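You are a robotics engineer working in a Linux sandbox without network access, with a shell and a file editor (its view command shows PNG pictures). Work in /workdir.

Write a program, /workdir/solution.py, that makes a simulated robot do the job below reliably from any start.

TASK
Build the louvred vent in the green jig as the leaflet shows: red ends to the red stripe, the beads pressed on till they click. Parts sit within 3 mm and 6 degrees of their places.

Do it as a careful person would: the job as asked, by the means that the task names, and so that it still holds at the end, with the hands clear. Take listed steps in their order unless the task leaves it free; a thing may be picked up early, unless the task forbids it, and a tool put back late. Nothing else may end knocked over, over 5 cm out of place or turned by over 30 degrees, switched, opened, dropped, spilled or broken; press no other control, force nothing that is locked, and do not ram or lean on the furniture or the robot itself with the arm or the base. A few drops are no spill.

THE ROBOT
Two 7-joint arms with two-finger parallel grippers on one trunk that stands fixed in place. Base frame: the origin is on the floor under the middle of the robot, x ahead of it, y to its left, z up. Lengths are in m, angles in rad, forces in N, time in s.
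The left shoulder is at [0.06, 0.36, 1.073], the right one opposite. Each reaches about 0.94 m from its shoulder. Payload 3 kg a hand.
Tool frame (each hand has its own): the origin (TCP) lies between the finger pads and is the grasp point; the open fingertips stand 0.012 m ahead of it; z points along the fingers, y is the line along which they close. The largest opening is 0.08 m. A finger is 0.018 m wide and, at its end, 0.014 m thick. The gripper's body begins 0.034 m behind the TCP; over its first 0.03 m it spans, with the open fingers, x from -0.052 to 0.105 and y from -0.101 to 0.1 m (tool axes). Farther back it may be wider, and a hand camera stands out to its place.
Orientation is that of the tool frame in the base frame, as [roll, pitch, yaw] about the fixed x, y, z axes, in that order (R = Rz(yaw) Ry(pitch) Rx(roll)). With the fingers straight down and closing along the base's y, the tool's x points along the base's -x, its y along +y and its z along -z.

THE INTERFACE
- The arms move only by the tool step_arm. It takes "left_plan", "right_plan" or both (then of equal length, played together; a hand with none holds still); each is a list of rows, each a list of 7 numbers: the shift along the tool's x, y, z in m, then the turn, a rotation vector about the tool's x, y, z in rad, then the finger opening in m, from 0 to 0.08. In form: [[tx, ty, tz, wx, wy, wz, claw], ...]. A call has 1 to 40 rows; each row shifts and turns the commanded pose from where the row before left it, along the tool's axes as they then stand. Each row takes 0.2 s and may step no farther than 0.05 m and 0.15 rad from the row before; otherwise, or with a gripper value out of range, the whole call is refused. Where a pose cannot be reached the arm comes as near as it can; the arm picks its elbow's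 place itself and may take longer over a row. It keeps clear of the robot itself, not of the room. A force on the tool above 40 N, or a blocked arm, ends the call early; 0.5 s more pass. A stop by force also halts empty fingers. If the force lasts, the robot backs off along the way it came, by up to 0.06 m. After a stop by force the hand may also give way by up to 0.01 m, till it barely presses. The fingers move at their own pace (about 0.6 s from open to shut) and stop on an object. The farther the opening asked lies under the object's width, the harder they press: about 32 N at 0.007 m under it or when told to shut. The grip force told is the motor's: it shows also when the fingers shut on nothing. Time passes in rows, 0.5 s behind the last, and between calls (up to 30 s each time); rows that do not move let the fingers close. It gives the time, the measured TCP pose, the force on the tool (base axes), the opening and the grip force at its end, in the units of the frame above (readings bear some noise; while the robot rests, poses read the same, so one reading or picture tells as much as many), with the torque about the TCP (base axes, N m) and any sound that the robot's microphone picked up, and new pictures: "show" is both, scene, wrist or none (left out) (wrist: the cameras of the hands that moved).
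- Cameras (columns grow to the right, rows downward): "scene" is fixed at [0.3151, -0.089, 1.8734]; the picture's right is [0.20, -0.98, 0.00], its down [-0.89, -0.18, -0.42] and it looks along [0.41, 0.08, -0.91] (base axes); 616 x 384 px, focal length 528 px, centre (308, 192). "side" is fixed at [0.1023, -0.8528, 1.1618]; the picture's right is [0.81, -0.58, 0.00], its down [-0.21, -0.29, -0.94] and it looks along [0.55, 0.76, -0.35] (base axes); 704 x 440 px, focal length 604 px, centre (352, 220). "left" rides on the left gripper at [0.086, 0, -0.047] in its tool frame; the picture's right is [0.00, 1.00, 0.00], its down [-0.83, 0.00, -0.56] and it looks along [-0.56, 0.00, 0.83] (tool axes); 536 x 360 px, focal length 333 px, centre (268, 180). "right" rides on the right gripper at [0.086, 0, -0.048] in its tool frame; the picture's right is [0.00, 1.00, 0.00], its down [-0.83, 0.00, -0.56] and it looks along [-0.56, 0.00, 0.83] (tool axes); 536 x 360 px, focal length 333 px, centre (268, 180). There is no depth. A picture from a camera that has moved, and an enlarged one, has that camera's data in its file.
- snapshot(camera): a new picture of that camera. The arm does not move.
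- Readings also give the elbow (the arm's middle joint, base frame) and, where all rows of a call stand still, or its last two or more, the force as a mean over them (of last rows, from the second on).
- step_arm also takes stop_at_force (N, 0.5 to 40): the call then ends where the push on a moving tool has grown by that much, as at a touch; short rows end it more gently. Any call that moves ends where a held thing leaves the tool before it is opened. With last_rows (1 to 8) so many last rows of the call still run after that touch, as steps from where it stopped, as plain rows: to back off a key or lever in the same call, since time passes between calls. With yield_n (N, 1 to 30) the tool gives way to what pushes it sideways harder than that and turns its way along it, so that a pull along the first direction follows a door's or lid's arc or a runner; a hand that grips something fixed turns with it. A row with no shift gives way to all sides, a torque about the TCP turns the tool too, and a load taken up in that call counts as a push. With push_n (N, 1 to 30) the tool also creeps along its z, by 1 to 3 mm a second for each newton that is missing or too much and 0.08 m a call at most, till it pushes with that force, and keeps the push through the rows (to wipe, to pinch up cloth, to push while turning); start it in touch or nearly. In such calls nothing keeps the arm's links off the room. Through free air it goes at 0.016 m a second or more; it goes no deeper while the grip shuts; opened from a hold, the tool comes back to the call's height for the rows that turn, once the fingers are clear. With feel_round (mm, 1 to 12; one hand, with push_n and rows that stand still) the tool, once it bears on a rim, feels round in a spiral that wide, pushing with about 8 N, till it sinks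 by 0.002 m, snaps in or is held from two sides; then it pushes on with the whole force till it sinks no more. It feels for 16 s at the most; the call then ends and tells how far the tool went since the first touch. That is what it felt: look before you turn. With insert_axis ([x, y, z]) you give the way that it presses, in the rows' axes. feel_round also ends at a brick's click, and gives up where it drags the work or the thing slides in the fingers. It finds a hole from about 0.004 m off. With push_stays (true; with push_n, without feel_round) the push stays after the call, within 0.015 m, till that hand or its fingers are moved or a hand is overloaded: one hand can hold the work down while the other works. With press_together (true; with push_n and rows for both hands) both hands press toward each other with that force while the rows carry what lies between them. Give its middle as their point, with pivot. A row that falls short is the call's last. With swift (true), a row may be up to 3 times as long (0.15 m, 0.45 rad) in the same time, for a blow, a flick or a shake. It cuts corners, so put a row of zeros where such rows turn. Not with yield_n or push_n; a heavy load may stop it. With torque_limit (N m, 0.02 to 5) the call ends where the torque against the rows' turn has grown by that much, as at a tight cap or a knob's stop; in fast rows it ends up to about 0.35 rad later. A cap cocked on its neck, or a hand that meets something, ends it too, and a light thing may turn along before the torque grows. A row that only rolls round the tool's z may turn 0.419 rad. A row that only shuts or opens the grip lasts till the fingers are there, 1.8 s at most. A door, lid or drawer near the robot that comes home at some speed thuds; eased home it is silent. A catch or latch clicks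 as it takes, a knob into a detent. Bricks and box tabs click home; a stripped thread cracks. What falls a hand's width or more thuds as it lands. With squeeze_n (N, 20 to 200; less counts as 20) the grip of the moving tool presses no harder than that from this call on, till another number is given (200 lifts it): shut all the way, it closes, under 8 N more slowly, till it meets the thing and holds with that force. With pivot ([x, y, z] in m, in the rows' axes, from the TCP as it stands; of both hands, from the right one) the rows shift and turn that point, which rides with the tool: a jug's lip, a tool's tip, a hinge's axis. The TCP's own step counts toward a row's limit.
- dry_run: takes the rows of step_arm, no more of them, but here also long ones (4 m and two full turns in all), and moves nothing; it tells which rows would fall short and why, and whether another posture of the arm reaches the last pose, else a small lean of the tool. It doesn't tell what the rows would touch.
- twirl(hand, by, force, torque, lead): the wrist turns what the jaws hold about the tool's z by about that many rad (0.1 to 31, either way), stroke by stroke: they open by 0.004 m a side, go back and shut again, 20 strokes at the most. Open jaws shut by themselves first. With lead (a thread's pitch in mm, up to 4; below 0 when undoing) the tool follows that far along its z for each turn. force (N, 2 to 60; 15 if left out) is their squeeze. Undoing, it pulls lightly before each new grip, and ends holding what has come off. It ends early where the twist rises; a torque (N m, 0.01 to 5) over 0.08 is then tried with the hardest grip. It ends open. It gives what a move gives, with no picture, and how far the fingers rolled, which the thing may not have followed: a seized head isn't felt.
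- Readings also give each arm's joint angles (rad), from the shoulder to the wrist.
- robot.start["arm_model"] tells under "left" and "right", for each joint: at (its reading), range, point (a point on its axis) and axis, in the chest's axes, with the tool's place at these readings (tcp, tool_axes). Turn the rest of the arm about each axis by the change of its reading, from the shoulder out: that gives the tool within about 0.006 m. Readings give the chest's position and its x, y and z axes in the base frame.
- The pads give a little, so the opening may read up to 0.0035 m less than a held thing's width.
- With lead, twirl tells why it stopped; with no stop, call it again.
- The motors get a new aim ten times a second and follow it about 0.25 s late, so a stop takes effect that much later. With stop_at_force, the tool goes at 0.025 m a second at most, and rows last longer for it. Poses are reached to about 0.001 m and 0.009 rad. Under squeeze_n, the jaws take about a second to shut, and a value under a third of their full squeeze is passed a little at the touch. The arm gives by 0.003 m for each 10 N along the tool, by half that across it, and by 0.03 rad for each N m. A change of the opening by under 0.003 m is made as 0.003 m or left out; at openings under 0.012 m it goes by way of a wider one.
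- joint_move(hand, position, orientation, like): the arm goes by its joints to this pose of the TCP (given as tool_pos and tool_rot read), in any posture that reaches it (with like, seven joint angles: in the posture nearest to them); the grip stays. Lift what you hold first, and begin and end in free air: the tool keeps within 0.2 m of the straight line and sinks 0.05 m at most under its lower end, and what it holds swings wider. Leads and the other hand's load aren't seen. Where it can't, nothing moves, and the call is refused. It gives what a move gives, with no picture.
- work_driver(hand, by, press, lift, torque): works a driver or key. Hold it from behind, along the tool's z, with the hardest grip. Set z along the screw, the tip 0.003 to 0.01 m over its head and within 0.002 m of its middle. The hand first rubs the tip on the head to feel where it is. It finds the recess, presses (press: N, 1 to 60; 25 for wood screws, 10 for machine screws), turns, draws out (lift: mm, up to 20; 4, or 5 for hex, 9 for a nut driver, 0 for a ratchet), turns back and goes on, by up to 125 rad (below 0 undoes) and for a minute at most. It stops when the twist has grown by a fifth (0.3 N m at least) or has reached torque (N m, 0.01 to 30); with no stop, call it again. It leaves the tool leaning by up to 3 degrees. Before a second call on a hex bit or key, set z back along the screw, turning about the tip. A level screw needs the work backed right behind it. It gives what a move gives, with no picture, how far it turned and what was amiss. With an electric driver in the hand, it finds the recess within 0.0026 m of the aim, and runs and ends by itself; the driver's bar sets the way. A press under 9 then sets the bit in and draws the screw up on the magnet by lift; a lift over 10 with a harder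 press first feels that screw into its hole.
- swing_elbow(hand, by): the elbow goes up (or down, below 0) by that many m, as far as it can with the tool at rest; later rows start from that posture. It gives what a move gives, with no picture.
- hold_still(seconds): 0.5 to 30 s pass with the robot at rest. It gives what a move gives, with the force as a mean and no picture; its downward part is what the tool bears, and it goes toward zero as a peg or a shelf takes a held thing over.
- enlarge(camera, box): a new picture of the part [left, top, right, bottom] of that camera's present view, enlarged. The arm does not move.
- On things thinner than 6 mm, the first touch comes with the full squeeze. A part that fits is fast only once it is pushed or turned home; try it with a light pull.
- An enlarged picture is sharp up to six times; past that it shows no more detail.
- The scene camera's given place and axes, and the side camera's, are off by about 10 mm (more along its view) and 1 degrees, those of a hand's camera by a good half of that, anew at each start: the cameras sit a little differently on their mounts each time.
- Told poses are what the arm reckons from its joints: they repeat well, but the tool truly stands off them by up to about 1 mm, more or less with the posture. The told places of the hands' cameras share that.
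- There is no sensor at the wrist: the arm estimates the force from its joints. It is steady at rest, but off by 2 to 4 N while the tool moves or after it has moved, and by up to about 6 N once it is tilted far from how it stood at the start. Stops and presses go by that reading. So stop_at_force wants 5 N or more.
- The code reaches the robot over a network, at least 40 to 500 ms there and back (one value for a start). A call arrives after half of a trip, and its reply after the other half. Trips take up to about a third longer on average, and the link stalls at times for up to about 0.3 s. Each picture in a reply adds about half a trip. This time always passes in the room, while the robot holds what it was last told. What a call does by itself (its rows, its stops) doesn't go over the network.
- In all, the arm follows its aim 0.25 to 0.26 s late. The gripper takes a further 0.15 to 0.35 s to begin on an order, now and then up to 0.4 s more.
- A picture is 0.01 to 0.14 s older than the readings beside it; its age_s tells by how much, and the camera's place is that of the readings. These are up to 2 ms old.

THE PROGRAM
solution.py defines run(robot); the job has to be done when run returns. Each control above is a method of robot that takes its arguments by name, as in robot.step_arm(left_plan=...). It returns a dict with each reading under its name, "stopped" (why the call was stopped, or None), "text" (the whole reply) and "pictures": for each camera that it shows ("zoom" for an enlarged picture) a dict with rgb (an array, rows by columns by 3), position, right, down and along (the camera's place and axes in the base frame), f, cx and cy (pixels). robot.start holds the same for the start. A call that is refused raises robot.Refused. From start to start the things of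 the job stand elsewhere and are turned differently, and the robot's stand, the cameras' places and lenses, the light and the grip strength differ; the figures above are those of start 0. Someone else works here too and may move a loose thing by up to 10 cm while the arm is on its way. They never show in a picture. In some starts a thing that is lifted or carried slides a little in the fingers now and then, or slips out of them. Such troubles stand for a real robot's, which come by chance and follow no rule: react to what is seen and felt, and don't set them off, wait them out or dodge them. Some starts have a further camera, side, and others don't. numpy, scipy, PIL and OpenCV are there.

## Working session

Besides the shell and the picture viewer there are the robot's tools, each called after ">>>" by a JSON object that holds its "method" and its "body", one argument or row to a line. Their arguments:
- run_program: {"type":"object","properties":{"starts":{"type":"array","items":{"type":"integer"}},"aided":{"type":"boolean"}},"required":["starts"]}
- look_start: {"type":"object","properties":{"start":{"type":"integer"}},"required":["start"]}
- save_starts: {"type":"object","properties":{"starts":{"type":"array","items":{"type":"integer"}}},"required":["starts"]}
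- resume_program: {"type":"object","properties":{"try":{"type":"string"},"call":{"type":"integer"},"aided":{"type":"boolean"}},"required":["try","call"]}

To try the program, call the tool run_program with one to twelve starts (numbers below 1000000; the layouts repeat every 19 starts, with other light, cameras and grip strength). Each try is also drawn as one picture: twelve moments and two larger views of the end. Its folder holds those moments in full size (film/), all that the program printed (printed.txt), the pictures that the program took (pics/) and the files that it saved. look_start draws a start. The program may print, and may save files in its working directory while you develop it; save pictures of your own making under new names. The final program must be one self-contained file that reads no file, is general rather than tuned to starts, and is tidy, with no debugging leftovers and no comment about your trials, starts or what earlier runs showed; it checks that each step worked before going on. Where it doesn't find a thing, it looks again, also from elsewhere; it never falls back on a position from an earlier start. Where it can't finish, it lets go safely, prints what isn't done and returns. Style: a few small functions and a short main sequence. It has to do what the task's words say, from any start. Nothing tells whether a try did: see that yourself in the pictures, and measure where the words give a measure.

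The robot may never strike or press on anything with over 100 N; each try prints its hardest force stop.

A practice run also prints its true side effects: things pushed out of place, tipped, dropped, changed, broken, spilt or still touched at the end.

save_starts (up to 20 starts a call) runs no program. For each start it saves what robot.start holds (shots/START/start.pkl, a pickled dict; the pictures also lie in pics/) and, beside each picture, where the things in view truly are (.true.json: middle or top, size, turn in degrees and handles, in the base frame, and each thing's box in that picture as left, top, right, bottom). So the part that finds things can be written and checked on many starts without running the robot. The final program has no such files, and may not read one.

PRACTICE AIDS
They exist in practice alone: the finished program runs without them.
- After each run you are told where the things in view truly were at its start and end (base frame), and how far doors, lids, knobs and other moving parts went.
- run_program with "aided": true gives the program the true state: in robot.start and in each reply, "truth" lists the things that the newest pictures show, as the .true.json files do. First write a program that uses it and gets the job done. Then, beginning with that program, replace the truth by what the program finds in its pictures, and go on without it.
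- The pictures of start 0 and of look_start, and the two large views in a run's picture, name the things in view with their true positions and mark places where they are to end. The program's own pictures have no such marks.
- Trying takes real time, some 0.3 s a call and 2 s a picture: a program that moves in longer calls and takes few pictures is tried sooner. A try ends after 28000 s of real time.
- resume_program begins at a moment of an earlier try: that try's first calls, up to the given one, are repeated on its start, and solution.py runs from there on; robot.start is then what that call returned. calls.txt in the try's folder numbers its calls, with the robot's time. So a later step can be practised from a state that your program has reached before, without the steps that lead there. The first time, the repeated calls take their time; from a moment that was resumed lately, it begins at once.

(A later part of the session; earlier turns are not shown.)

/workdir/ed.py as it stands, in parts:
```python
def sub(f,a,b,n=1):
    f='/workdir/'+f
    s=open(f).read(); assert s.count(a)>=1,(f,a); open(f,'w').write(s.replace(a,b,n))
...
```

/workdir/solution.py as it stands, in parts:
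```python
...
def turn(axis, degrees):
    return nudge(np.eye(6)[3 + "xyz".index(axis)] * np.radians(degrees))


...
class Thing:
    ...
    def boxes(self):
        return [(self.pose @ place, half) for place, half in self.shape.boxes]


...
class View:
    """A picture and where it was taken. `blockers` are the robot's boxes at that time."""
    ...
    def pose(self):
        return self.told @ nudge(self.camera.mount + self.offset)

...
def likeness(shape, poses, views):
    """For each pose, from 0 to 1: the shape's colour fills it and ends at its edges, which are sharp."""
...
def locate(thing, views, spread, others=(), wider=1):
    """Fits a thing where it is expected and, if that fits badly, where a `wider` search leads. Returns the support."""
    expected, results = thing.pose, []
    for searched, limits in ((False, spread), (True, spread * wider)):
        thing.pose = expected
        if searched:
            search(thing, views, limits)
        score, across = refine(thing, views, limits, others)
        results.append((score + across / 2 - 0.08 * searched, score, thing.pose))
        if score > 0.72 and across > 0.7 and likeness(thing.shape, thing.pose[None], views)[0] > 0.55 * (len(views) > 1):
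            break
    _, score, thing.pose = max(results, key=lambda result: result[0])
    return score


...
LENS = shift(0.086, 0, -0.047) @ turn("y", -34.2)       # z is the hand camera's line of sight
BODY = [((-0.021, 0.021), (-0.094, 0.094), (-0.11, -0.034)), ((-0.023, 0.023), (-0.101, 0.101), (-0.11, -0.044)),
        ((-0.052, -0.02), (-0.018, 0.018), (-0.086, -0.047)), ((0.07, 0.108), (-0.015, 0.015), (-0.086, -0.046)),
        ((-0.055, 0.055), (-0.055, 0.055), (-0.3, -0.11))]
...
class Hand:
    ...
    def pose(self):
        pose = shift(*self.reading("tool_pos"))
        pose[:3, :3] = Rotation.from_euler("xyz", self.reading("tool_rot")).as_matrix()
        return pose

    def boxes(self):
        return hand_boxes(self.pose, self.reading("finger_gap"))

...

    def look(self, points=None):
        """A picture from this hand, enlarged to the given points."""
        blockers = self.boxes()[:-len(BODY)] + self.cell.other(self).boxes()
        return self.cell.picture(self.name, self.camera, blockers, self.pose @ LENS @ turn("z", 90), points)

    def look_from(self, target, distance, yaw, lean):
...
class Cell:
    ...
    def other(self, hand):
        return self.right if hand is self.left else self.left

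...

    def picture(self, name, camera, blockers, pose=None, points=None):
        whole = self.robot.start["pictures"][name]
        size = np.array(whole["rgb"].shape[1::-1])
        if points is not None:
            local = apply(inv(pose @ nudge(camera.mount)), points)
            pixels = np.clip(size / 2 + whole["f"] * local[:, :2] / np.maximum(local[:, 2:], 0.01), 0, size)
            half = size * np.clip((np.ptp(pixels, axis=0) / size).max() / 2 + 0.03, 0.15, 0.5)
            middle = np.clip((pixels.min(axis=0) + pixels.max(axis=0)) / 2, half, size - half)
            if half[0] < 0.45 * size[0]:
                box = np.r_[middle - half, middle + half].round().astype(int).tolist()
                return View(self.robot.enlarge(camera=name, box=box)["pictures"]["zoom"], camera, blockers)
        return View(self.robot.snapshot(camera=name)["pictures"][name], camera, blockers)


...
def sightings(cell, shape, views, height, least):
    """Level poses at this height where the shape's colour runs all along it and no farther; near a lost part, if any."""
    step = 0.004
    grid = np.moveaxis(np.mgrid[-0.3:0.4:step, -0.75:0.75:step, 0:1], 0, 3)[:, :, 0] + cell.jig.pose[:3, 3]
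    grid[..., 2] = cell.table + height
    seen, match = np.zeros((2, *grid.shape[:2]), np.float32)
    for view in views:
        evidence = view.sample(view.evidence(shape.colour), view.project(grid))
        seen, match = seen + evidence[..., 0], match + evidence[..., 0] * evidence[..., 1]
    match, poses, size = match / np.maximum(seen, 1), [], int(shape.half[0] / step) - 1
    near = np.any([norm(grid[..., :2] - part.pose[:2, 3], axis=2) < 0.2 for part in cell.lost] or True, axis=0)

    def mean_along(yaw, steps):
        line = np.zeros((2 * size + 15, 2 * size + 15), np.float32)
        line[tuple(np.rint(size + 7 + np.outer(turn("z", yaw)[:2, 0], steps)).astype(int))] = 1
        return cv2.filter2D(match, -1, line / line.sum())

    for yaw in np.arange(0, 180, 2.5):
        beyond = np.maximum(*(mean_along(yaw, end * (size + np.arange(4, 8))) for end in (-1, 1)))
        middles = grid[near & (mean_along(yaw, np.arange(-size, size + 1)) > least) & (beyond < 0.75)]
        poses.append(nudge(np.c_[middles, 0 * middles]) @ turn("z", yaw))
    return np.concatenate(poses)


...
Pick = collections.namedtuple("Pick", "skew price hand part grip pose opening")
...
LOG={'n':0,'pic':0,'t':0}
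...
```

```bash
cd /workdir; cat src/e_planning.py; cat src/g_main.py; cat dev/tail.py dev/m_main.py dev/m_drop.py dev/off.py t14.py
```

```text
# ---------------------------------------------------------------- choosing grips
# A grip is the tool's pose in the part's frame. Each choice has a price; the cheapest chain of grips is taken.

ROOM = 0.0015           # kept between a hand and whatever it should not touch
RELEASE = 0.008         # how much wider than a part the fingers open to let it go
HAND_OVER = 3.0         # the price of passing a part to the other hand
SKEWS = sorted(itertools.product(range(-40, 41, 10), range(-30, 31, 15)), key=lambda pair: np.hypot(*pair))


def width(shape, grip):
    return 2 * shape.half[np.abs(grip[:3, 1]).argmax()]


@functools.lru_cache
def grips_on(shape, face=0):
    """Grips over one of the long faces, and their prices: best is square, deep, central, with a landmark in view."""
    grips, prices, height = [], [], shape.half[2 - face % 2]
    steps, thin = int(min(0.9 * shape.half[0], 0.1) / 0.0125), height < 0.005
    depths = {min(depth, 2 * height - 0.002) for depth in (0.02, 0.015, 0.01)} | ({0.008, 0.012} if thin else set())
    for along, roll, yaw, depth in itertools.product(np.arange(-steps, steps + 1), range(-40, 41, 10), (0, 180), depths):
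        lead = np.abs(turn("y", roll)[2, :3]) @ (0.009, 0, 0.012)
        place = turn("x", 90 * face) @ shift(0.0125 * along, 0, height - depth + lead)
        grips.append(place @ turn("y", roll) @ turn("z", yaw) @ DOWN)
        lens = turn("x", -90 * face) @ grips[-1] @ LENS
        side = np.sign(grips[-1][0, 0])
        x, _, z = apply(inv(lens), np.outer((-1, 1), height * UP) + (side * shape.landmark, 0, 0)).T
        blind = max(np.abs(x / z)) > 0.46 or side * lens[0, 3] < shape.landmark + 0.008
        cramped, shallow = max(0, height + 0.032 - lens[2, 3]), max(depths) - depth
        prices.append(norm([along / 4, roll / (4 if thin else 35), shallow / 0.0045, cramped / 0.006, 3 * blind]) ** 2)
    clear = gaps(np.array(grips), hand_shape(WIDE)[-len(BODY):], shape.boxes) > 2 * ROOM
    return np.array(grips)[clear], np.array(prices)[clear]


def obstacles(cell, but=None):
    return boxes_of(cell.things(but)) + cell.rack + [(shift(z=cell.table - 0.5), np.array([2, 2, 0.5]))]


def upper_face(part):
    """Which of its long faces a part turns upward, and the way that this face looks."""
    ways = [(part.pose @ turn("x", 90 * face))[:3, 2] for face in range(4)]
    return max(enumerate(ways), key=lambda pair: pair[1][2])


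def taking(cell, hand, part, poses, narrowest):
    """The price of coming down round a part to each of the poses, and the opening for it."""
    prices, openings, boxes = hand.strain(poses), np.zeros(len(poses)), obstacles(cell, part)
    for margin in (0.028, 0.02, 0.012, 0.008):
        index = np.flatnonzero((prices < np.inf) & (openings == 0))
        boxes_there = hand_shape(min(narrowest + margin, WIDE))
        for up, others in ((0, boxes), (0.02, boxes), (0, part.boxes()), (0.01, part.boxes())):
            index = index[gaps(shift(*up * upper_face(part)[1]) @ poses[index], boxes_there, others) > ROOM]
        openings[index] = min(narrowest + margin, WIDE)
        prices[index] += 0.008 / margin
    return np.where(openings > 0, prices, np.inf), openings


def seatings(shape):
    """The ways a part may lie as it goes in, each with how far short of its place the hand may let go of it.

    A slat can be started a little steeper than its grooves, which lifts the hand over the end rail.
    """
    if shape is not SLAT:
        return [(flip, [0]) for flip in shape.flips]
    steeper = shift(z=-0.016) @ turn("x", -5) @ shift(z=0.016)
    return [(tilt @ flip, np.arange(least, 0.039, 0.002))
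            for tilt, least in ((shift(), 0), (steeper, 0.028)) for flip in shape.flips]


def placing(cell, hand, part, grips, goal):
    """For each grip: the price of bringing the part to the goal, its seating, and how far short the hand stops."""
    boxes, fingers, ways = obstacles(cell, part), hand_shape(2 * part.shape.half[1] + RELEASE), []
    for seating, backs in seatings(part.shape):
        short, blocked = np.zeros(len(grips)), np.flatnonzero(grips[:, 2, 2] < -0.65)
        for back in backs:
            short[blocked], poses = back, goal @ shift(z=back) @ seating @ grips[blocked]
            able = hand.strain(poses) < np.inf
            able[able] = gaps(poses[able], fingers, boxes) > ROOM
            blocked = blocked[~able]
        prices = np.maximum(hand.strain(goal @ nudge(np.outer(short, np.eye(6)[2])) @ seating @ grips),
                            hand.strain(goal @ shift(z=part.shape.entry + 0.008) @ seating @ grips)) + 150 * short
        prices[blocked] = prices[grips[:, 2, 2] >= -0.65] = np.inf
        ways.append((prices, np.tile(seating, (len(grips), 1, 1)), short))
    best = np.argmin([prices for prices, _, _ in ways], axis=0), np.arange(len(grips))
    return [np.array(column)[best] for column in zip(*ways)]


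def side_by_side(grips, others):
    """Which grips leave room for which of the other hand's, with both cameras pointing outward."""
    def inmost(poses):
        return (np.sign(poses[:, 0, :1]) * apply(poses, corners(hand_shape(WIDE)))[..., 0]).min(axis=1)

    return (np.outer(grips[:, 0, 0], others[:, 0, 0]) < 0) & (np.add.outer(inmost(grips), inmost(others)) > 0.008)


def route(cell, part, goal, hand, grips, prices, distrust=0):
    """The cheapest way to the goal from one of this hand's grips: its price, and the grips of the hands in turn.

    `distrust` is the price of not changing hands. A part that is held from below is first taken from the side.
    """
    chains, best = [[grip] for grip in grips], (np.inf, [])
    while chains and len(chains[0]) <= 4 and prices.min() < best[0]:
        totals = prices + placing(cell, hand, part, grips, goal)[0] + distrust * (len(chains[0]) == 1)
        if totals.min() < best[0]:
            best = totals.min(), chains[totals.argmin()]
        hand, (taken, extra) = cell.other(hand), grips_on(part.shape, int(grips[0, 2, 2] > 0.5))
        table = np.where(side_by_side(grips, taken), prices[:, None], np.inf)
        able = table.min(axis=0) < np.inf
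        grips, prices = taken[able], (table.min(axis=0) + extra + HAND_OVER)[able]
        chains = [chains[index] + [grip] for index, grip in zip(table.argmin(axis=0)[able], grips)]
    return best


def askew(shape, face, grips, lean, twist):
    """Tool poses from which the closing fingers swivel a part by `twist` and tip it by `lean` into these grips.

    The upper finger lies behind the part's top edge and pulls it over onto the lower one.
    """
    roll = turn("x", 90 * face)
    edge = roll @ shift(*np.abs(roll[:3, :3] @ shape.half) * (0, np.sign(lean), 1))
    poses = edge @ turn("x", lean) @ shift(y=-0.012 * np.tan(np.radians(lean))) @ inv(edge) @ grips
    swivel = roll @ nudge(np.outer(poses[:, 0, 3], np.eye(6)[0]))
    return swivel @ turn("z", twist) @ inv(swivel) @ poses


Pick = collections.namedtuple("Pick", "skew price hand part grip pose opening")


def plan_pick(cell, part, goal):
    """How to take a part, with the tool's pose in the part's frame. One that is hard to reach is taken askew."""
    face, options = upper_face(part)[0], []
    grips, prices = grips_on(part.shape, face)
    steepest = np.degrees(np.arctan2(part.shape.half[2 - face % 2], part.shape.half[1 + face % 2]))
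    for lean, twist in (pair for pair in SKEWS if abs(pair[0]) < steepest):
        skew = np.hypot(lean, twist)
        if options and skew > options[0].skew + (20 if part.shape is RAIL else 5):
            break
        poses = askew(part.shape, face, grips, lean, twist)
        for hand in cell.hands:
            extra, openings = taking(cell, hand, part, part.pose @ poses, width(part.shape, grips[0]) + 0.0004 * skew)
            price, chain = route(cell, part, goal, hand, grips[extra < np.inf], (prices + extra)[extra < np.inf])
            if chain:
                index = norm(grips - chain[0], axis=(1, 2)).argmin()
                options.append(Pick(skew, price + 2 * (skew > 0) + 0.1 * skew, hand, part, grips[index], poses[index], openings[index]))
    return min(options, key=lambda option: option.price, default=None)


def plan_push(cell, part, spot):
    """The hand and tool pose whose shut fingertips best push on a spot, against the spot's z."""
    poses = np.array([shift(*spot[:3, 3]) @ turn("z", yaw) @ turn("y", lean) @ DOWN @ shift(z=-0.012)
                      for yaw, lean in itertools.product(range(0, 360, 15), range(-40, 41, 10))])
    clear = gaps(poses, hand_shape(0), obstacles(cell, part)) > -ROOM
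    prices = [np.where(clear, hand.strain(poses) + 12 * (1 + poses[:, :3, 2] @ spot[:3, 2]), np.inf)
              for hand in cell.hands]
    if np.min(prices) == np.inf:
        raise Trouble(f"no hand can push on the {part.shape.name}")
    side, index = np.unravel_index(np.argmin(prices), np.shape(prices))
    return cell.hands[side], poses[index]


def run(robot):
    cell = Cell(robot)
    try:
        find_jig(cell)
        for hand in cell.hands:
            calibrate(cell, hand)
        take_stock(cell)
        for shape, place in STEPS:
            persist(cell, build_in, shape, place)
        print("The vent is built.")
    except (Trouble, robot.Refused) as trouble:
        undone = ", ".join(shape.name for shape, _ in STEPS[len(cell.built()):])
        print(f"Stopped: {trouble}. Not built in: {undone}.")
    for _ in range(3):
        with contextlib.suppress(Trouble, robot.Refused):
            return clear_hands(cell)
    print("The hands are not clear of the work.")

# ======== dev
import pickle, time, sys
DEBUG=False
np.set_printoptions(precision=4,suppress=True,linewidth=200)
_vi=View.__init__
def _vinit(self,picture,camera,blockers):
    _vi(self,picture,camera,blockers); self.rgb=picture['rgb']; self.picture=picture
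View.__init__=_vinit
def overlay(view,things,others=(),scale=2):
    im=cv2.resize(view.rgb,None,fx=scale,fy=scale,interpolation=cv2.INTER_CUBIC)
    boxes=[b for t in {*things,*others} for b in t.boxes()]+view.blockers
    for t in things:
        idx,n,f,w=seen_edges(view,t,boxes,3)
        px=view.project(apply(t.pose,t.shape.pieces[idx].reshape(-1,3)).reshape(-1,2,3))
        for p,ff,ww in zip(px,f,w):
            a=p[0]*0.75+p[1]*0.25;b=p[0]*0.25+p[1]*0.75
            c=(0,255,255) if abs(ff)<1.0 and ww>0.2 else (255,0,255) if ww>0.2 else (60,60,255)
            cv2.line(im,tuple((((a+.5)*scale-.5)*16).astype(int).tolist()),tuple((((b+.5)*scale-.5)*16).astype(int).tolist()),c,1,cv2.LINE_AA,4)
    return im
def pack(v): return dict(picture=v.picture,mount=v.camera.mount,hue=v.camera.table_hue,blockers=v.blockers,offset=v.offset,told=v.told,cam=id(v.camera))
def unpack(ds):
    cams={};out=[]
    for d in ds:
        c=cams.setdefault(d['cam'],Camera()); c.mount=d['mount'];c.table_hue=d['hue']
        v=View(d['picture'],c,d['blockers']); v.offset=d['offset']; v.told=d.get('told',v.told); out.append(v)
    return out
def fmt(T):
    e=Rotation.from_matrix(T[:3,:3]).as_euler('xyz',degrees=True)
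    return '[%.1f %.1f %.1f | %.2f %.2f %.2f]'%(*T[:3,3]*1000,*e)
def f6(v): return '[%.2f %.2f %.2f | %.2f %.2f %.2f]'%(*v[:3]*1000,*np.degrees(v[3:]))
def against_truth(parts,s):
    import glob,json
    seen={}
    for f in glob.glob(f'/workdir/shots/{s%19}/pics/*.true.json'):
        for t in json.load(open(f))['things']: seen[(t['name'],tuple(t['centre']))]=t
    o=[]
    for p in parts:
        t=min(seen.values(),key=lambda t:norm(p.pose[:2,3]-t['centre'][:2]))
        d=1000*norm(p.pose[:2,3]-t['centre'][:2]); e=wrap(heading(p.pose)-t['yaw']-90*(p.shape in(RAIL,SLAT)))
        if 'stile' not in p.shape.name: e=wrap(2*e)/2
        if d>4 or abs(e)>1.5 or p.shape.name not in t['name']: o.append('BAD %s/%s d%.0f e%.0f'%(p.shape.name,t['name'],d,e))
    return len(parts),o
LOG={'n':0,'pic':0,'t':0}
def dlog(*a):
    with open('log.txt','a') as f: print('[%d]'%LOG['n'],*a,file=f)
_refine=refine
def refine(*a):
    LOG['refine']=r=_refine(*a); return r
def gs(G): return '%d/%d/%s/%.0f'%(round(G[0,3]*1000),round(np.degrees(np.arcsin(-G[0,2]))),'+' if G[0,0]>0 else '-',G[2,3]*1000)
def dpic(name,view,things,cell):
    LOG['pic']+=1
    cv2.imwrite('d%03d_%s.jpg'%(LOG['pic'],name),overlay(view,things,cell.things(),2)[...,::-1])
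    pickle.dump(dict(view=pack(view),things=[(t.shape.name,t.pose,t.built_in) for t in cell.things()]),open('d%03d_%s.pkl'%(LOG['pic'],name),'wb'))
def log_call(cell,control,args):
    LOG['n']+=1; r=cell.reply
    t=r['text']
    if r['stopped'] or 'out of reach' in t or 'heard' in t: dlog('   !',[l.replace('out of reach, approached as far as the arm can','OOR').replace(' (1 is at the shoulder)','').replace("the force on the tool changed by as much as was asked; the commanded pose now lies on the row's line, as far along as the tool got",'touch')[:260] for l in t.split('\n') if not l.startswith(('left_','right_','chest','time_s','left joints allow','right joints allow','stops so far'))])
_cp=Cell.picture
def _picture(self,*a,**k):
    LOG['n']+=1
    return _cp(self,*a,**k)
Cell.picture=_picture
SHAPES={s.name:s for s in (JIG,NEAR_STILE,FAR_STILE,RAIL,SLAT,BEAD)}
def save_state(cell,k):
    pickle.dump(dict(k=k,n=LOG['n'],table=cell.table,jig=cell.jig.pose,parts=[(p.shape.name,p.pose,p.built_in) for p in cell.parts],
        rack=cell.rack,cleared=cell.cleared,clicks=cell.clicks,hands=[(h.camera.mount,h.camera.table_hue,h.aim,h.opening) for h in cell.hands],start={k:v for k,v in cell.robot.start.items()}),open('state%02d.pkl'%k,'wb'))
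    dlog('== step',k,'t=%.0f'%cell.reply['time_s'])
def load_state(robot,f):
    D=pickle.load(open(f,'rb')); now=robot.start
    class R:
        start=D['start']
        def __getattr__(s,n): return getattr(robot,n)
    cell=Cell(R()); cell.table=D['table']; cell.jig=Thing(JIG,D['jig']); LOG['n']=D['n']; cell.cleared=D.get('cleared',[]); cell.clicks=D.get('clicks',0); cell.rack=D.get('rack',[])
    if 'left_tool_pos' in now: cell.reply=now
    for n,p,b in D['parts']:
        cell.parts.append(Thing(SHAPES[n],p)); cell.parts[-1].built_in=b
    for h,(m,hue,aim,o) in zip(cell.hands,D['hands']): h.camera.mount,h.camera.table_hue,h.aim,h.opening=m,hue,aim,o
    return cell,D['k']
def run(robot):
    import os,json,traceback
    cfg=json.load(open('/workdir/dev/cfg.json'))
    try:
        if cfg.get('state'): cell,k0=load_state(robot,'/workdir/runs/'+cfg['state'])
        else:
            cell,k0=Cell(robot),0
            find_jig(cell)
            for hand in cell.hands: calibrate(cell,hand)
            take_stock(cell); dlog('jig',fmt(cell.jig.pose))
        for k in range(k0,cfg.get('until',12)):
            save_state(cell,k)
            persist(cell,build_in,*STEPS[k])
        save_state(cell,k+1)
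    except Exception as e:
        dlog('TROUBLE',traceback.format_exc()); print('FAILED',e)
    clear_hands(cell)
    dlog('END t=%.0f'%cell.reply['time_s']); print('built',len(cell.built()),'t=%.0f'%cell.reply['time_s'])
DROP={'n':None}
_call=Cell.call
def _dcall(self,control,**a):
    if control=='step_arm' and DROP['n'] is not None and 'stop_at_force' not in a and sum(bool(h.load) for h in self.hands)==1:
        for h in self.hands:
            rows=a.get(h.name+'_plan')
            if h.load and rows and rows[0][6]==0:
                if DROP['n']<len(rows):
                    n=DROP['n']; DROP['n']=None
                    a[h.name+'_plan']=rows[:n]+[r[:6]+[min(0.08,width(h.load.shape,h.grip)+0.012)] for r in (rows[n:]+[[0]*7]*5)[:5]]
                    a[h.name+'_plan']=a[h.name+'_plan'][:40]
                    try: return _call(self,control,**a)
                    finally: dlog('DROP',h.name,fmt(h.pose)); h.opening=float(h.reading('finger_gap'))
                DROP['n']-=len(rows)
    return _call(self,control,**a)
Cell.call=_dcall
def run(robot):
    import os,json,traceback
    cfg=json.load(open('/workdir/dev/cfg.json'))
    rng=np.random.default_rng(int(robot.start['pictures']['scene']['rgb'].sum())+cfg.get('seed',0))
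    try:
        if cfg.get('state'): cell,k0=load_state(robot,'/workdir/runs/'+cfg['state'])
        else:
            cell,k0=Cell(robot),0
            find_jig(cell)
            for hand in cell.hands: calibrate(cell,hand)
            take_stock(cell); dlog('jig',fmt(cell.jig.pose))
        for k in range(k0,cfg.get('until',12)):
            save_state(cell,k)
            DROP['n']=int(rng.integers(5,36)) if rng.random()<cfg['p'][STEPS[k][0] is SLAT] else None
            persist(cell,build_in,*STEPS[k])
        save_state(cell,k+1)
    except Exception as e:
        dlog('TROUBLE',traceback.format_exc()); print('FAILED',e)
    DROP['n']=None
    clear_hands(cell)
    dlog('END t=%.0f'%cell.reply['time_s']); print('built',len(cell.built()),'t=%.0f'%cell.reply['time_s'])
import re,glob,sys,pickle,time
exec(open('/workdir/solution.py').read().split('def run(robot):\n    import os')[0].split('DROP={')[0])
dlog=lambda *a:None
def offline(run,state,pkl=None):
    class Rb: start={}; Refused=RuntimeError
    cell,k=load_state(Rb(),'/workdir/runs/%s/state%02d.pkl'%(run,state)); cell.reply=cell.robot.start
    if pkl is not None:
        D=pickle.load(open(glob.glob('/workdir/runs/%s/d%03d_*.pkl'%(run,pkl))[0],'rb')); cell.parts=[]
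        for n,p,b in D['things'][1:]:
            cell.parts.append(Thing(SHAPES[n],p)); cell.parts[-1].built_in=b
    return cell,k
def surveys(run):
    n=[int(f.split('/')[-1][1:4]) for f in sorted(glob.glob('/workdir/runs/%s/d*_survey.pkl'%run))]
    return n[::6]
def views_of(run,n): return unpack([pickle.load(open('/workdir/runs/%s/d%03d_survey.pkl'%(run,i),'rb'))['view'] for i in range(n,n+6)])
exec(open('dev/off.py').read())
import itertools
NEAR=int(sys.argv[1]); DEBUG=len(sys.argv)>3
cases=[]
for d in sorted(glob.glob('runs/%s*'%sys.argv[2])):
    run=d[5:]; S=surveys(run); i=0; drop=None
    for l in open(d+'/log.txt'):
        if '== step' in l: st=int(l.split('step')[1].split()[0])
        if 'DROP' in l: drop=[float(x)/1000 for x in l.split('[')[2].split()[:3]]; left=2
        if 'parts ' in l and 'gone' in l and ('[(' in l):
            if drop and left: cases.append((run,st,S[i],drop,left==2)); left-=1
            if 'parts 12' in l: drop=None
            i+=1
for run,st,n,drop,first in cases:
    cell,k=offline(run,st); views=views_of(run,n); shape=STEPS[k][0]
    survey=lambda *a:views
    log=open('runs/%s/log.txt'%run).read().split('== step %d'%st)[1]
    D=pickle.load(open(sorted(f for f in glob.glob('runs/%s/d*_pick.pkl'%run) if int(f.split('/')[-1][1:4])<n)[-1],'rb')); v=unpack([D['view']])[0]
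    part=min(cell.loose(shape),key=lambda p:np.hypot(*(v.project(p.pose[None,:3,3])[0]-v.size/2)*(1,0.2)))
    part.pose=shift(*drop); old=list(cell.parts)
    t=time.time()
    gone=[p for p in cell.parts if not p.built_in and min(_refine(p,views,slack(p,UP,0.002,0.5,(FIXED,0.1)),cell.things(p)))<0.55]
    cell.parts=[p for p in cell.parts if p not in gone]; cell.lost=gone if NEAR else []
    for roll,sh in itertools.product((None,0,90),(NEAR_STILE,BEAD,RAIL,SLAT)):
        if missing(cell,sh): detect(cell,sh,views,roll)
    print(run,st,n,'gone',len(gone),[(p.shape.name,fmt(p.pose)) for p in cell.parts if p not in old],'%.0fs'%(time.time()-t),flush=True)
```

```bash
cd /workdir; cat src/f_building.py
```

```text
# ---------------------------------------------------------------- building

def goal_of(cell, shape, place):
    """Where a part belongs, given how the stiles have come to lie."""
    stiles = {part.shape: part.pose for part in cell.built()}
    if shape is BEAD:
        side = np.sign(place[1, 3])
        stile = stiles[FAR_STILE if side > 0 else NEAR_STILE]
        return shift(*stile[:3, 3]) @ turn("z", heading(stile)) @ shift(0, -side * STILE_Y, -LEVEL) @ place
    if shape in (RAIL, SLAT):
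        ends = np.array([apply(stiles[stile], place[None, :3, 3] * (1, 0, 0))[0] for stile in STILES])
        across = unit((ends[1] - ends[0]) * (1, 1, 0))
        return frame(np.cross(across, UP), across, UP, ends.mean(axis=0)) @ shift(-place[0, 3], 0, -LEVEL) @ place
    return cell.jig.pose @ shift(y=0.0005 * np.sign(place[1, 3])) @ place


def take_hold(hand, part, grip, lift=(0, 0, 0)):
    """Shuts the fingers on a part. A small lift frees it to come square between them."""
    hand.set_fingers(0)
    hand.move(shift(*lift) @ hand.aim, pace=0.005)
    if not hand.holds(part, grip):
        raise Trouble(f"the {hand.name} hand missed the {part.shape.name}")
    hand.load, hand.grip, hand.grip_known, hand.error = part, grip, True, shift()


def choose_pick(cell, shape, goal):
    """The squarest pick among the outermost loose parts of this shape; one that lies on the work comes first."""
    loose, work = sorted(cell.loose(shape), key=lambda part: -part.pose[1, 3]), boxes_of([cell.jig, *cell.built()])
    for group in ([part for part in loose if gap(part.boxes(), work) < 0.005], loose[:2], loose[2:]):
        picks = [pick for pick in (plan_pick(cell, part, goal) for part in group) if pick]
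        if picks:
            return min(picks, key=lambda pick: pick.skew)
    raise Trouble(f"no {shape.name} is in sight and in reach")


def pick_up(cell, shape, goal):
    """Takes a loose part of this shape. Returns the hand that has it."""
    pick = choose_pick(cell, shape, goal)
    hand, part, expected, up = pick.hand, pick.part, pick.part.pose, upper_face(pick.part)[1]
    astray = expected[2, 2] < 0.98 or expected[2, 3] > cell.table + shape.half[2] + RACK + 0.002
    dlog('pick', hand.name, shape.name, gs(pick.grip), 'skew %.0f open %.0f' % (pick.skew, pick.opening * 1000)) #DEV
    cell.other(hand).park()
    hand.travel(shift(*0.07 * up) @ part.pose @ pick.pose, opening=pick.opening)
    view = hand.look()
    score = locate(part, [view], slack(part, up, 0.002, 1, (0.0004, 0.1)), cell.things(part))
    dlog('  seen %.2f' % score, f6(between(expected, part.pose))); dpic('pick', view, [part], cell) #DEV
    if score < 0.5 or norm(between(expected, part.pose)[:3]) > 0.02:
        part.pose = expected
        raise Trouble(f"the {shape.name} is no longer where it was")
    above, doubt = shift(*0.035 * up) @ part.pose @ pick.pose, 0.003 * astray
    if (hand.feel(above, force=TOUCH + 2) > 0.004 or not hand.reach(above)
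            or hand.feel(shift(*-(0.035 + doubt) * up) @ above, force=TOUCH + 2) > 0.004 + doubt):
        raise Trouble(f"something is in the way of the {shape.name}")
    take_hold(hand, part, pick.grip, 0.012 * up)
    hand.grip_known = pick.skew == 0 and not astray
    if shape is not SLAT:
        cell.cleared.append(expected[:3, 3])
    hand.move(shift(*0.06 * up) @ hand.aim, pace=0.015)
    return hand


def sight(cell, hand, wobble):
    """A picture from a loaded hand. What is built tells how far the hand is from its told pose; the grip takes that up."""
    part, view = hand.load, hand.look()
    told = view.told
    view.told = before = told @ hand.error
    settle_view(view, [cell.jig, *cell.built()], [part], wobble)
    hand.error, part.pose = inv(told) @ view.told, view.told @ inv(before) @ part.pose
    hand.grip = inv(part.pose) @ hand.pose
    return view


def measure(cell, hand, examined=False):
    """Finds out just how the held part sits in the fingers. Returns which of its pieces the picture shows.

    Unless the part has just been examined, a line across it has to be among them.
    """
    part, view = hand.load, sight(cell, hand, UNSURE)
    carried = part.pose #DEV
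    spread = slack(part, hand.pose[:3, 1], 0.001, 0.5, (0.0005, 0.2)) * (2, 1, 1, 1, 1, 1)
    score = min(refine(part, [view], spread, cell.things(part)))
    shown = matches(part, view, cell.things(part), 0.5) > 0.5
    hand.grip_known = score > 0.55 and (examined or shown[part.shape.kinds["across"]].any())
    dlog('  measure %.2f %.2f' % LOG['refine'], 'err', f6(between(shift(), hand.error)), 'in hand', f6(between(carried, part.pose))); dpic('measure', view, cell.things(), cell) #DEV
    if hand.grip_known:
        hand.grip = inv(part.pose) @ hand.pose
    return shown


def examine(cell, holder):
    """Shows the held part to the other hand's camera, which finds it however far it has slid.

    A part that is held flat, by its narrow edges, can also have rolled; it takes two pictures to tell.
    """
    part, viewer, flat = holder.load, cell.other(holder), width(holder.load.shape, holder.grip) > 0.04
    place = shift(0.68, cell.jig.pose[1, 3] / 2, cell.table + 0.16) @ turn("x", 0 if flat else -35 * holder.side)
    poses = np.array([place @ flip @ inv(face_of(holder.grip)) @ holder.grip for flip in FLIPS[:2]])
    holder.travel(holder.drawn_in(min(poses, key=lambda pose: abs(holder.wrist(pose)[1])), 0.7))
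    sight(cell, holder, UNSURE)
    views, spread = [], slack(part, holder.pose[:3, 1], 0.003, 2, (0.0005, 2.5 if flat else 0.2))
    carried = part.pose #DEV
    for yaw in (90, 65, 115):
        views.append(viewer.look_from(part.pose[:3, 3], 0.34 if flat else 0.3, -yaw, -10))
        settle_view(views[-1], [cell.jig, *cell.built()], [part], UNSURE)
        score = locate(part, views, spread, cell.things(part), np.array([10, 4, 4, 4, 4, 4]))
        dlog('  examine %.2f %.2f' % (score, LOG['refine'][1]), 'in hand', f6(between(carried, part.pose))); dpic('examine', views[-1], cell.things(), cell) #DEV
        if len(views) > flat and min(score, support(part, views, cell.things(part), "across", 0.5, doubt=0.5)) > 0.55:
            break
    else:
        raise Trouble(f"the {part.shape.name} is not to be made out in the {holder.name} hand")
    holder.grip, holder.grip_known = inv(part.pose) @ holder.pose, True
    viewer.park()


def has_slid(cell, hand, shown):
    """Whether the held part's edges have left the places in the picture that showed them before."""
    view = sight(cell, hand, STEADY)
    now = matches(hand.load, view, cell.things(hand.load), within=2.2)
    telling = shown & np.isfinite(now)
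    across = telling & hand.load.shape.kinds["across"]
    dlog('  sight', 'err', f6(between(shift(), hand.error)), 'kept %.0f/%d, %.0f/%d' % (now[telling].sum(), telling.sum(), now[across].sum(), across.sum())); dpic('sight', view, cell.things(), cell) #DEV
    return now[telling].sum() < 0.6 * telling.sum() or now[across].sum() < 0.45 * across.sum()


def face_of(grip):
    """The turn from a part's frame to one whose z is the face that the grip comes from."""
    return max((turn("x", 90 * face) for face in range(4)), key=lambda roll: -roll[:3, 2] @ grip[:3, 2])


def let_go(hand):
    """Opens the fingers a little and backs away."""
    part, hand.load = hand.load, None
    hand.set_fingers(width(part.shape, hand.grip) + RELEASE)
    hand.move(shift(*0.04 * (part.pose @ face_of(hand.grip))[:3, 2]) @ hand.aim, pace=0.01)


def put_down(cell, hand):
    """Lays the held part on a free spot between the jig and the places that parts were taken from."""
    part, roll, jig = hand.load, face_of(hand.grip), cell.jig.pose[:3, 3]
    hand.feel(shift(*0.05 * (part.pose @ roll)[:3, 2]) @ hand.aim, force=15)
    level = cell.table + np.abs(roll[:3, 2]) @ part.shape.half
    poses = np.array([shift(*(jig + share * (place - jig))[:2], level) @ turn("z", yaw) @ inv(roll)
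                      for place in cell.cleared for share in np.linspace(0, 1, 11) for yaw in range(0, 360, 15)])
    room = gaps(poses, part.shape.boxes + hand_boxes(hand.grip, WIDE), boxes_of(cell.things(part)) + cell.rack)
    pose = poses[(hand.strain(poses @ hand.grip) - 1000 * np.minimum(room, 0.02)).argmin()]
    hand.travel(shift(z=0.08) @ pose @ hand.grip)
    hand.feel(shift(z=-0.003) @ pose @ hand.grip)
    let_go(hand)
    part.pose = pose


def hand_over(cell, giver, grip, examined):
    """Passes the part to the other hand, which takes it with this grip. Returns the hand that then has it."""
    taker, part = cell.other(giver), giver.load
    grips = {giver: giver.grip, taker: grip}
    up = -unit(giver.grip[:3, 2] + grip[:3, 2])
    ahead = unit(np.cross(grips[cell.left][:3, 0] - grips[cell.right][:3, 0], up))
    middle = frame(ahead, np.cross(up, ahead), up, (giver.grip[:3, 3] + grip[:3, 3]) / 2)
    meeting = shift(0.62, 0, cell.table + 0.17) @ inv(middle)
    giver.travel(meeting @ giver.grip)
    if not examined:
        measure(cell, giver)
    if not giver.grip_known:
        return giver
    outward, aside = face_of(grip)[:3, 2], np.array([0.06 * np.sign(grip[0, 0]), 0, 0])
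    taker.travel(part.pose @ shift(*0.05 * outward + aside) @ grip, opening=width(part.shape, grip) + 0.03)
    taker.move(part.pose @ shift(*0.03 * outward) @ grip)
    if taker.feel(part.pose @ grip) > 0.003:
        raise Trouble("the hands do not meet")
    take_hold(taker, part, grip)
    giver.load = None
    giver.set_fingers(width(part.shape, giver.grip) + 0.02)
    giver.move(giver.aim @ shift(z=-0.04), giver.aim @ shift(0.06, 0, -0.08), pace=0.015)
    giver.park()
    return taker


def corner_first(shape, towards):
    """Poses that lead a part into a snug place: its lowest corner goes in, runs against the walls, the rest follows.

    `towards` tells which corner, by its signs along the part's x and y.
    """
    signs = np.sign(towards[:2]) * shape.snug
    corner = shift(*signs * shape.half[:2], -shape.half[2])
    pitch, roll = np.degrees(0.002 / shape.half[:2]) * signs * (1, -1)
    steps = ((-1, -2, 4, 1, 1), (-1, -2, -2, 1, 1), (1.3, -2, -2, 1, 1), (1.3, -2, -2, 0, 1), (1, 1.2, -2, 0, 1),
             (1, 1.2, -2, 0, 0), (0, 0, -4, 0, 0), (0, 0, -10.5, 0, 0))
    return [shift(*0.001 * signs * (x, y), shape.entry + 0.001 * z)
            @ corner @ turn("y", pitch * a) @ turn("x", roll * b) @ inv(corner) for x, y, z, a, b in steps]


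def proud(part, goal):
    """How far the higher end of a part stands above its place."""
    return apply(inv(goal) @ part.pose, np.outer((-1, 1), part.shape.half * (1, 0, 0)))[:, 2].max()


def insert(cell, hand, goal, examined):
    """Lines the held part up and slides it in as far as the hand may go. Backs out and fails if an end catches."""
    part, shape = hand.load, hand.load.shape
    _, seating, short = (column[0] for column in placing(cell, hand, part, hand.grip[None], goal))

    def tool(pose):
        return goal @ pose @ seating @ hand.grip

    aside = (-0.055, 0, 0) if shape is BEAD else -0.025 * tool(shift())[:3, 0] @ goal[:3, 0] * goal[:3, 0]
    hand.travel(shift(*aside) @ tool(shift(z=shape.entry + 0.05)))
    edges = measure(cell, hand, examined)
    if not hand.grip_known:
        return False
    hand.move(tool(shift(z=shape.entry + 0.035)), tool(shift(z=shape.entry + 0.012)))
    if has_slid(cell, hand, edges):
        return False
    way, up = [tool(pose) for pose in corner_first(shape, apply(inv(goal), hand.shoulder[None])[0])], goal[:3, 2]
    if hand.feel(way[0]) > 0.003 or not hand.reach(way[0]):
        return False
    dlog('  lined up', f6(between(way[0] @ inv(hand.grip), part.pose))) #DEV
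    hand.feel(*way[1:], force=18 if shape in STILES else 10)
    dlog('  started', f6(between(goal @ seating, part.pose)), hand.reading('contact_force')) #DEV
    going = not has_slid(cell, hand, edges) and proud(part, goal) < max(shape.entry - 0.0075, 0.005)
    if going and shape in (RAIL, SLAT):
        rest = hand.feel(shift(*(short - shape.entry + 0.009) * up) @ way[-1], force=10)
        going = proud(part, goal) < shape.entry - 0.012 and not (rest > 0.008 and has_slid(cell, hand, edges))
    if not going:
        hand.move(shift(*0.025 * up) @ way[-1], pace=0.008)
        return False
    dlog('  in', f6(between(goal @ seating, part.pose)), 'short %.1f' % (short * 1000), hand.reading('contact_force')) #DEV
    let_go(hand)
    return True


def push(cell, part, goal, force):
    """Pushes on the part's top with shut fingertips. Returns the hand that did."""
    hand, pose = plan_push(cell, part, goal @ shift(z=part.shape.half[2]))
    up, height = goal[:3, 2], max(proud(part, goal), 0)
    cell.other(hand).park()
    hand.travel(shift(*(height + 0.018) * up) @ pose, opening=0)
    hand.feel(shift(*-0.0008 * force * up) @ pose, force=force, pace=0.002)
    dlog('  pushed', hand.name, 'from %.1f' % (height * 1000), 'to %.1f' % ((hand.pose - pose)[:3, 3] @ up * 1000), hand.reading('contact_force')) #DEV
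    if part.shape is SLAT:
        part.pose = goal @ shift(z=max(0, (hand.pose - pose)[:3, 3] @ up))
    hand.move(shift(*(height + 0.02) * up) @ pose, pace=0.02)
    return hand


def started(part, goal):
    """Whether a part is in line with its place and has entered it."""
    error = min((between(goal @ flip, part.pose) for flip in part.shape.flips), key=norm)
    return (abs(error[0]) < 0.01 and abs(error[1]) < 0.003 + 0.05 * error[2] and norm(error[3:]) < 0.12
            and proud(part, goal) < part.shape.entry - 0.003)


def inspect(cell, hand, part, goal):
    """Looks at a part in the jig from two sides, to learn how it and the stiles lie. Tells whether it was seen."""
    views, known, spread = [], [cell.jig, *cell.built()], np.r_[[0.002] * 3, [0.02] * 3]
    if part.shape in (RAIL, SLAT):
        spread[[0, 3]] = 0.0002, 0.005
    cell.other(hand).park()
    for yaw in (-20, -70):
        views.append(hand.look_from(part.pose[:3, 3], 0.3, yaw, 12))
        settle_view(views[-1], known, [part], UNSURE)
    if part.shape is not BEAD and any(support(stile, views, cell.things()) < 0.3 for stile in cell.built()[:2]):
        raise Trouble("a stile has been knocked out of its place")
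    guesses = [Thing(part.shape, pose) for pose in (part.pose, goal)]
    scores = [locate(guess, views, spread, cell.things(part), 3) for guess in guesses]
    if max(scores) > 0.6:
        part.pose = guesses[np.argmax(scores)].pose
        stiles = {stile: slack(stile, UP, 0.0006, 0.15, (0.0002, 0.1)) for stile in cell.built()[:2]}
        fit(views, {**stiles, part: spread}, known, reaches=(3, 2, 2))
    dlog('  inspect %.2f %.2f' % tuple(scores), f6(min((between(goal @ flip, part.pose) for flip in part.shape.flips), key=norm))); dpic('inspect', views[1], cell.things(), cell) #DEV
    return max(scores) > 0.6


def seat(cell, hand, part, goal):
    """Sees a part that has entered its place right down into it. Tells whether it is there."""
    for again in range(3):
        if started(part, goal) and (again or proud(part, goal) > 0.008):
            hand = push(cell, part, goal, 8 + 4 * again)
        if not (inspect(cell, hand, part, goal) and started(part, goal)):
            break
        if proud(part, goal) < (0.004 if part.shape is BEAD else 0.0025):
            return True
    return False


def click_on(cell, bead, goal):
    """Presses a bead down, harder each time, till it has been heard to click. One that does not is upside down."""
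    clicks = sum(part.shape is BEAD for part in cell.built())
    for force in (22, 34):
        if cell.clicks <= clicks:
            push(cell, bead, goal, force)
    if cell.clicks <= clicks:
        bead.pose = bead.pose @ turn("x", 180)
        raise Trouble("the bead does not click")


def fetch(cell, shape, goal):
    """Brings a part to its place and lets go of it there. Returns the hand and the part."""
    hand = pick_up(cell, shape, goal)
    part, failures = hand.load, 0
    for _ in range(10):
        doubtful = not hand.grip_known
        if doubtful:
            examine(cell, hand)
        _, chain = route(cell, part, goal, hand, hand.grip[None], np.zeros(1), HAND_OVER * failures)
        dlog('  chain', [gs(grip) for grip in chain]) if len(chain) != 1 else 0 #DEV
        if not chain:
            break
        if len(chain) > 1:
            hand, failures = hand_over(cell, hand, chain[1], doubtful), 0
        elif insert(cell, hand, goal, doubtful):
            return hand, part
        else:
            hand.grip_known, failures = False, failures + 1
    raise Trouble(f"the {shape.name} does not go in")


def build_in(cell, shape, place):
    """One step of the leaflet. A part that is already about its place is not fetched anew."""
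    goal = goal_of(cell, shape, place)
    part = next((part for part in cell.loose(shape) + cell.lost
                 if part.shape is shape and part.pose[2, 2] > 0 and norm(between(goal, part.pose)[:3]) < 0.06), None)
    if not (part and seat(cell, cell.right if goal[1, 3] < 0 else cell.left, part, goal)):
        hand, part = fetch(cell, shape, goal)
        if not seat(cell, hand, part, goal):
            raise Trouble(f"the {shape.name} is not in its place")
    if shape is BEAD:
        click_on(cell, part, goal)
    if shape is SLAT:
        part.pose = goal
    part.built_in = True
    cell.parts = [each for each in cell.parts if each is not part] + [part]


def clear_hands(cell):
    """Lays down what is held and takes both hands out of the way."""
    cell.call("hold_still", seconds=1)
    for hand in sorted(cell.hands, key=lambda hand: hand.load is not None):
        hand.aim = hand.pose
        if hand.load:
            put_down(cell, hand)
        else:
            hand.set_fingers(min(hand.reading("finger_gap") + RELEASE, WIDE))
        hand.park(backing=0.04)


def persist(cell, step, *arguments):
    """Does a step. After a mishap it frees the hands, looks the table over again and begins the step anew."""
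    for again in range(6):
        try:
            if again:
                clear_hands(cell)
                take_stock(cell, again)
            return step(cell, *arguments)
        except (Trouble, cell.robot.Refused) as trouble:
            print(f"Trouble: {trouble}.")
            dlog('TROUBLE', trouble) #DEV
    raise Trouble("the same step went wrong again and again")
```

```bash
cd /workdir; cat ed.py; python3 - <<'E'
exec(open('ed.py').read())
sub(C,'''    def look(self, points=None):
        """A picture from this hand, enlarged to the given points."""
        blockers = self.boxes()[:-len(BODY)] + self.cell.other(self).boxes()
        return self.cell.picture(self.name, self.camera, blockers, self.pose @ LENS @ turn("z", 90), points)
''','''    def look(self):
        return self.cell.picture(self.name, self.camera, self.boxes()[:-len(BODY)] + self.cell.other(self).boxes())
''')
s=open(C).read()
i=s.index('    def picture(self'); 
s=s[:i]+'''    def picture(self, name, camera, blockers):
        return View(self.robot.snapshot(camera=name)["pictures"][name], camera, blockers)
'''
open(C,'w').write(s)
E
cat > final.sh <<'E'
#!/bin/bash
cd /workdir; cat src/*.py | grep -v '#DEV' > solution.py; python3 -m py_compile solution.py; grep -n 'DEBUG\|dlog\|LOG\|dpic' solution.py; awk 'length>120{print FILENAME": "FNR": "length}' solution.py; wc -l solution.py
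E
chmod +x final.sh; ./final.sh; for r in runs/052_*; do echo $r; ls $r | grep -c survey.pkl; done; ls runs/052_74* | head -50
```

```text
def sub(f,a,b,n=1):
    f='/workdir/'+f
    s=open(f).read(); assert s.count(a)>=1,(f,a); open(f,'w').write(s.replace(a,b,n))
def between(f,a,b,new):
    f='/workdir/'+f
    s=open(f).read(); i=s.index(a); j=s.index(b,i+1) if b else len(s); open(f,'w').write(s[:i]+new+s[j:])
A,B,C,D,E,F,G=['src/'+n for n in ('a_geometry.py','b_vision.py','c_motion.py','d_finding.py','e_planning.py','f_building.py','g_main.py')]
solution.py: 459: 121
solution.py: 794: 121
solution.py: 927: 121
solution.py: 1050: 136
solution.py: 1127: 123
1428 solution.py
runs/052_start67
90
runs/052_start72
36
runs/052_start73
30
runs/052_start74
42
runs/052_start75
54
runs/052_start76
114
runs/052_start77
66
runs/052_start78
54ls: cannot access 'runs/052_74*': No such file or directory
```

```bash
cd /workdir; for n in 459 794 927 1050 1127; do sed -n ${n}p solution.py; done; python3 - <<'E'
exec(open('ed.py').read())
sub(B,'''        if score > 0.72 and across > 0.7 and likeness(thing.shape, thing.pose[None], views)[0] > 0.55 * (len(views) > 1):
            break''','''        coloured = likeness(thing.shape, thing.pose[None], views)[0] > 0.55 * (len(views) > 1)
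        if score > 0.72 and across > 0.7 and coloured:
            break''')
sub(D,'''"""Level poses at this height where the shape's colour runs all along it and no farther; near a lost part, if any."""''','''"""Level poses at this height where the shape's colour runs all along it and no farther."""''')
sub(E,'''    for along, roll, yaw, depth in itertools.product(np.arange(-steps, steps + 1), range(-40, 41, 10), (0, 180), depths):''','''    for along, roll, yaw, depth in itertools.product(range(-steps, steps + 1), range(-40, 41, 10), (0, 180), depths):''')
sub(E,'''                options.append(Pick(skew, price + 2 * (skew > 0) + 0.1 * skew, hand, part, grips[index], poses[index], openings[index]))''','''                price += 2 * (skew > 0) + 0.1 * skew
                options.append(Pick(skew, price, hand, part, grips[index], poses[index], openings[index]))''')
sub(F,'''"""A picture from a loaded hand. What is built tells how far the hand is from its told pose; the grip takes that up."""''','''"""A picture from a loaded hand. What is built tells how far the hand is off; the grip takes that up."""''')
E
./final.sh
```

```text
        if score > 0.72 and across > 0.7 and likeness(thing.shape, thing.pose[None], views)[0] > 0.55 * (len(views) > 1):
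    """Level poses at this height where the shape's colour runs all along it and no farther; near a lost part, if any."""
    for along, roll, yaw, depth in itertools.product(np.arange(-steps, steps + 1), range(-40, 41, 10), (0, 180), depths):
                options.append(Pick(skew, price + 2 * (skew > 0) + 0.1 * skew, hand, part, grips[index], poses[index], openings[index]))
    """A picture from a loaded hand. What is built tells how far the hand is from its told pose; the grip takes that up."""
1430 solution.py
```

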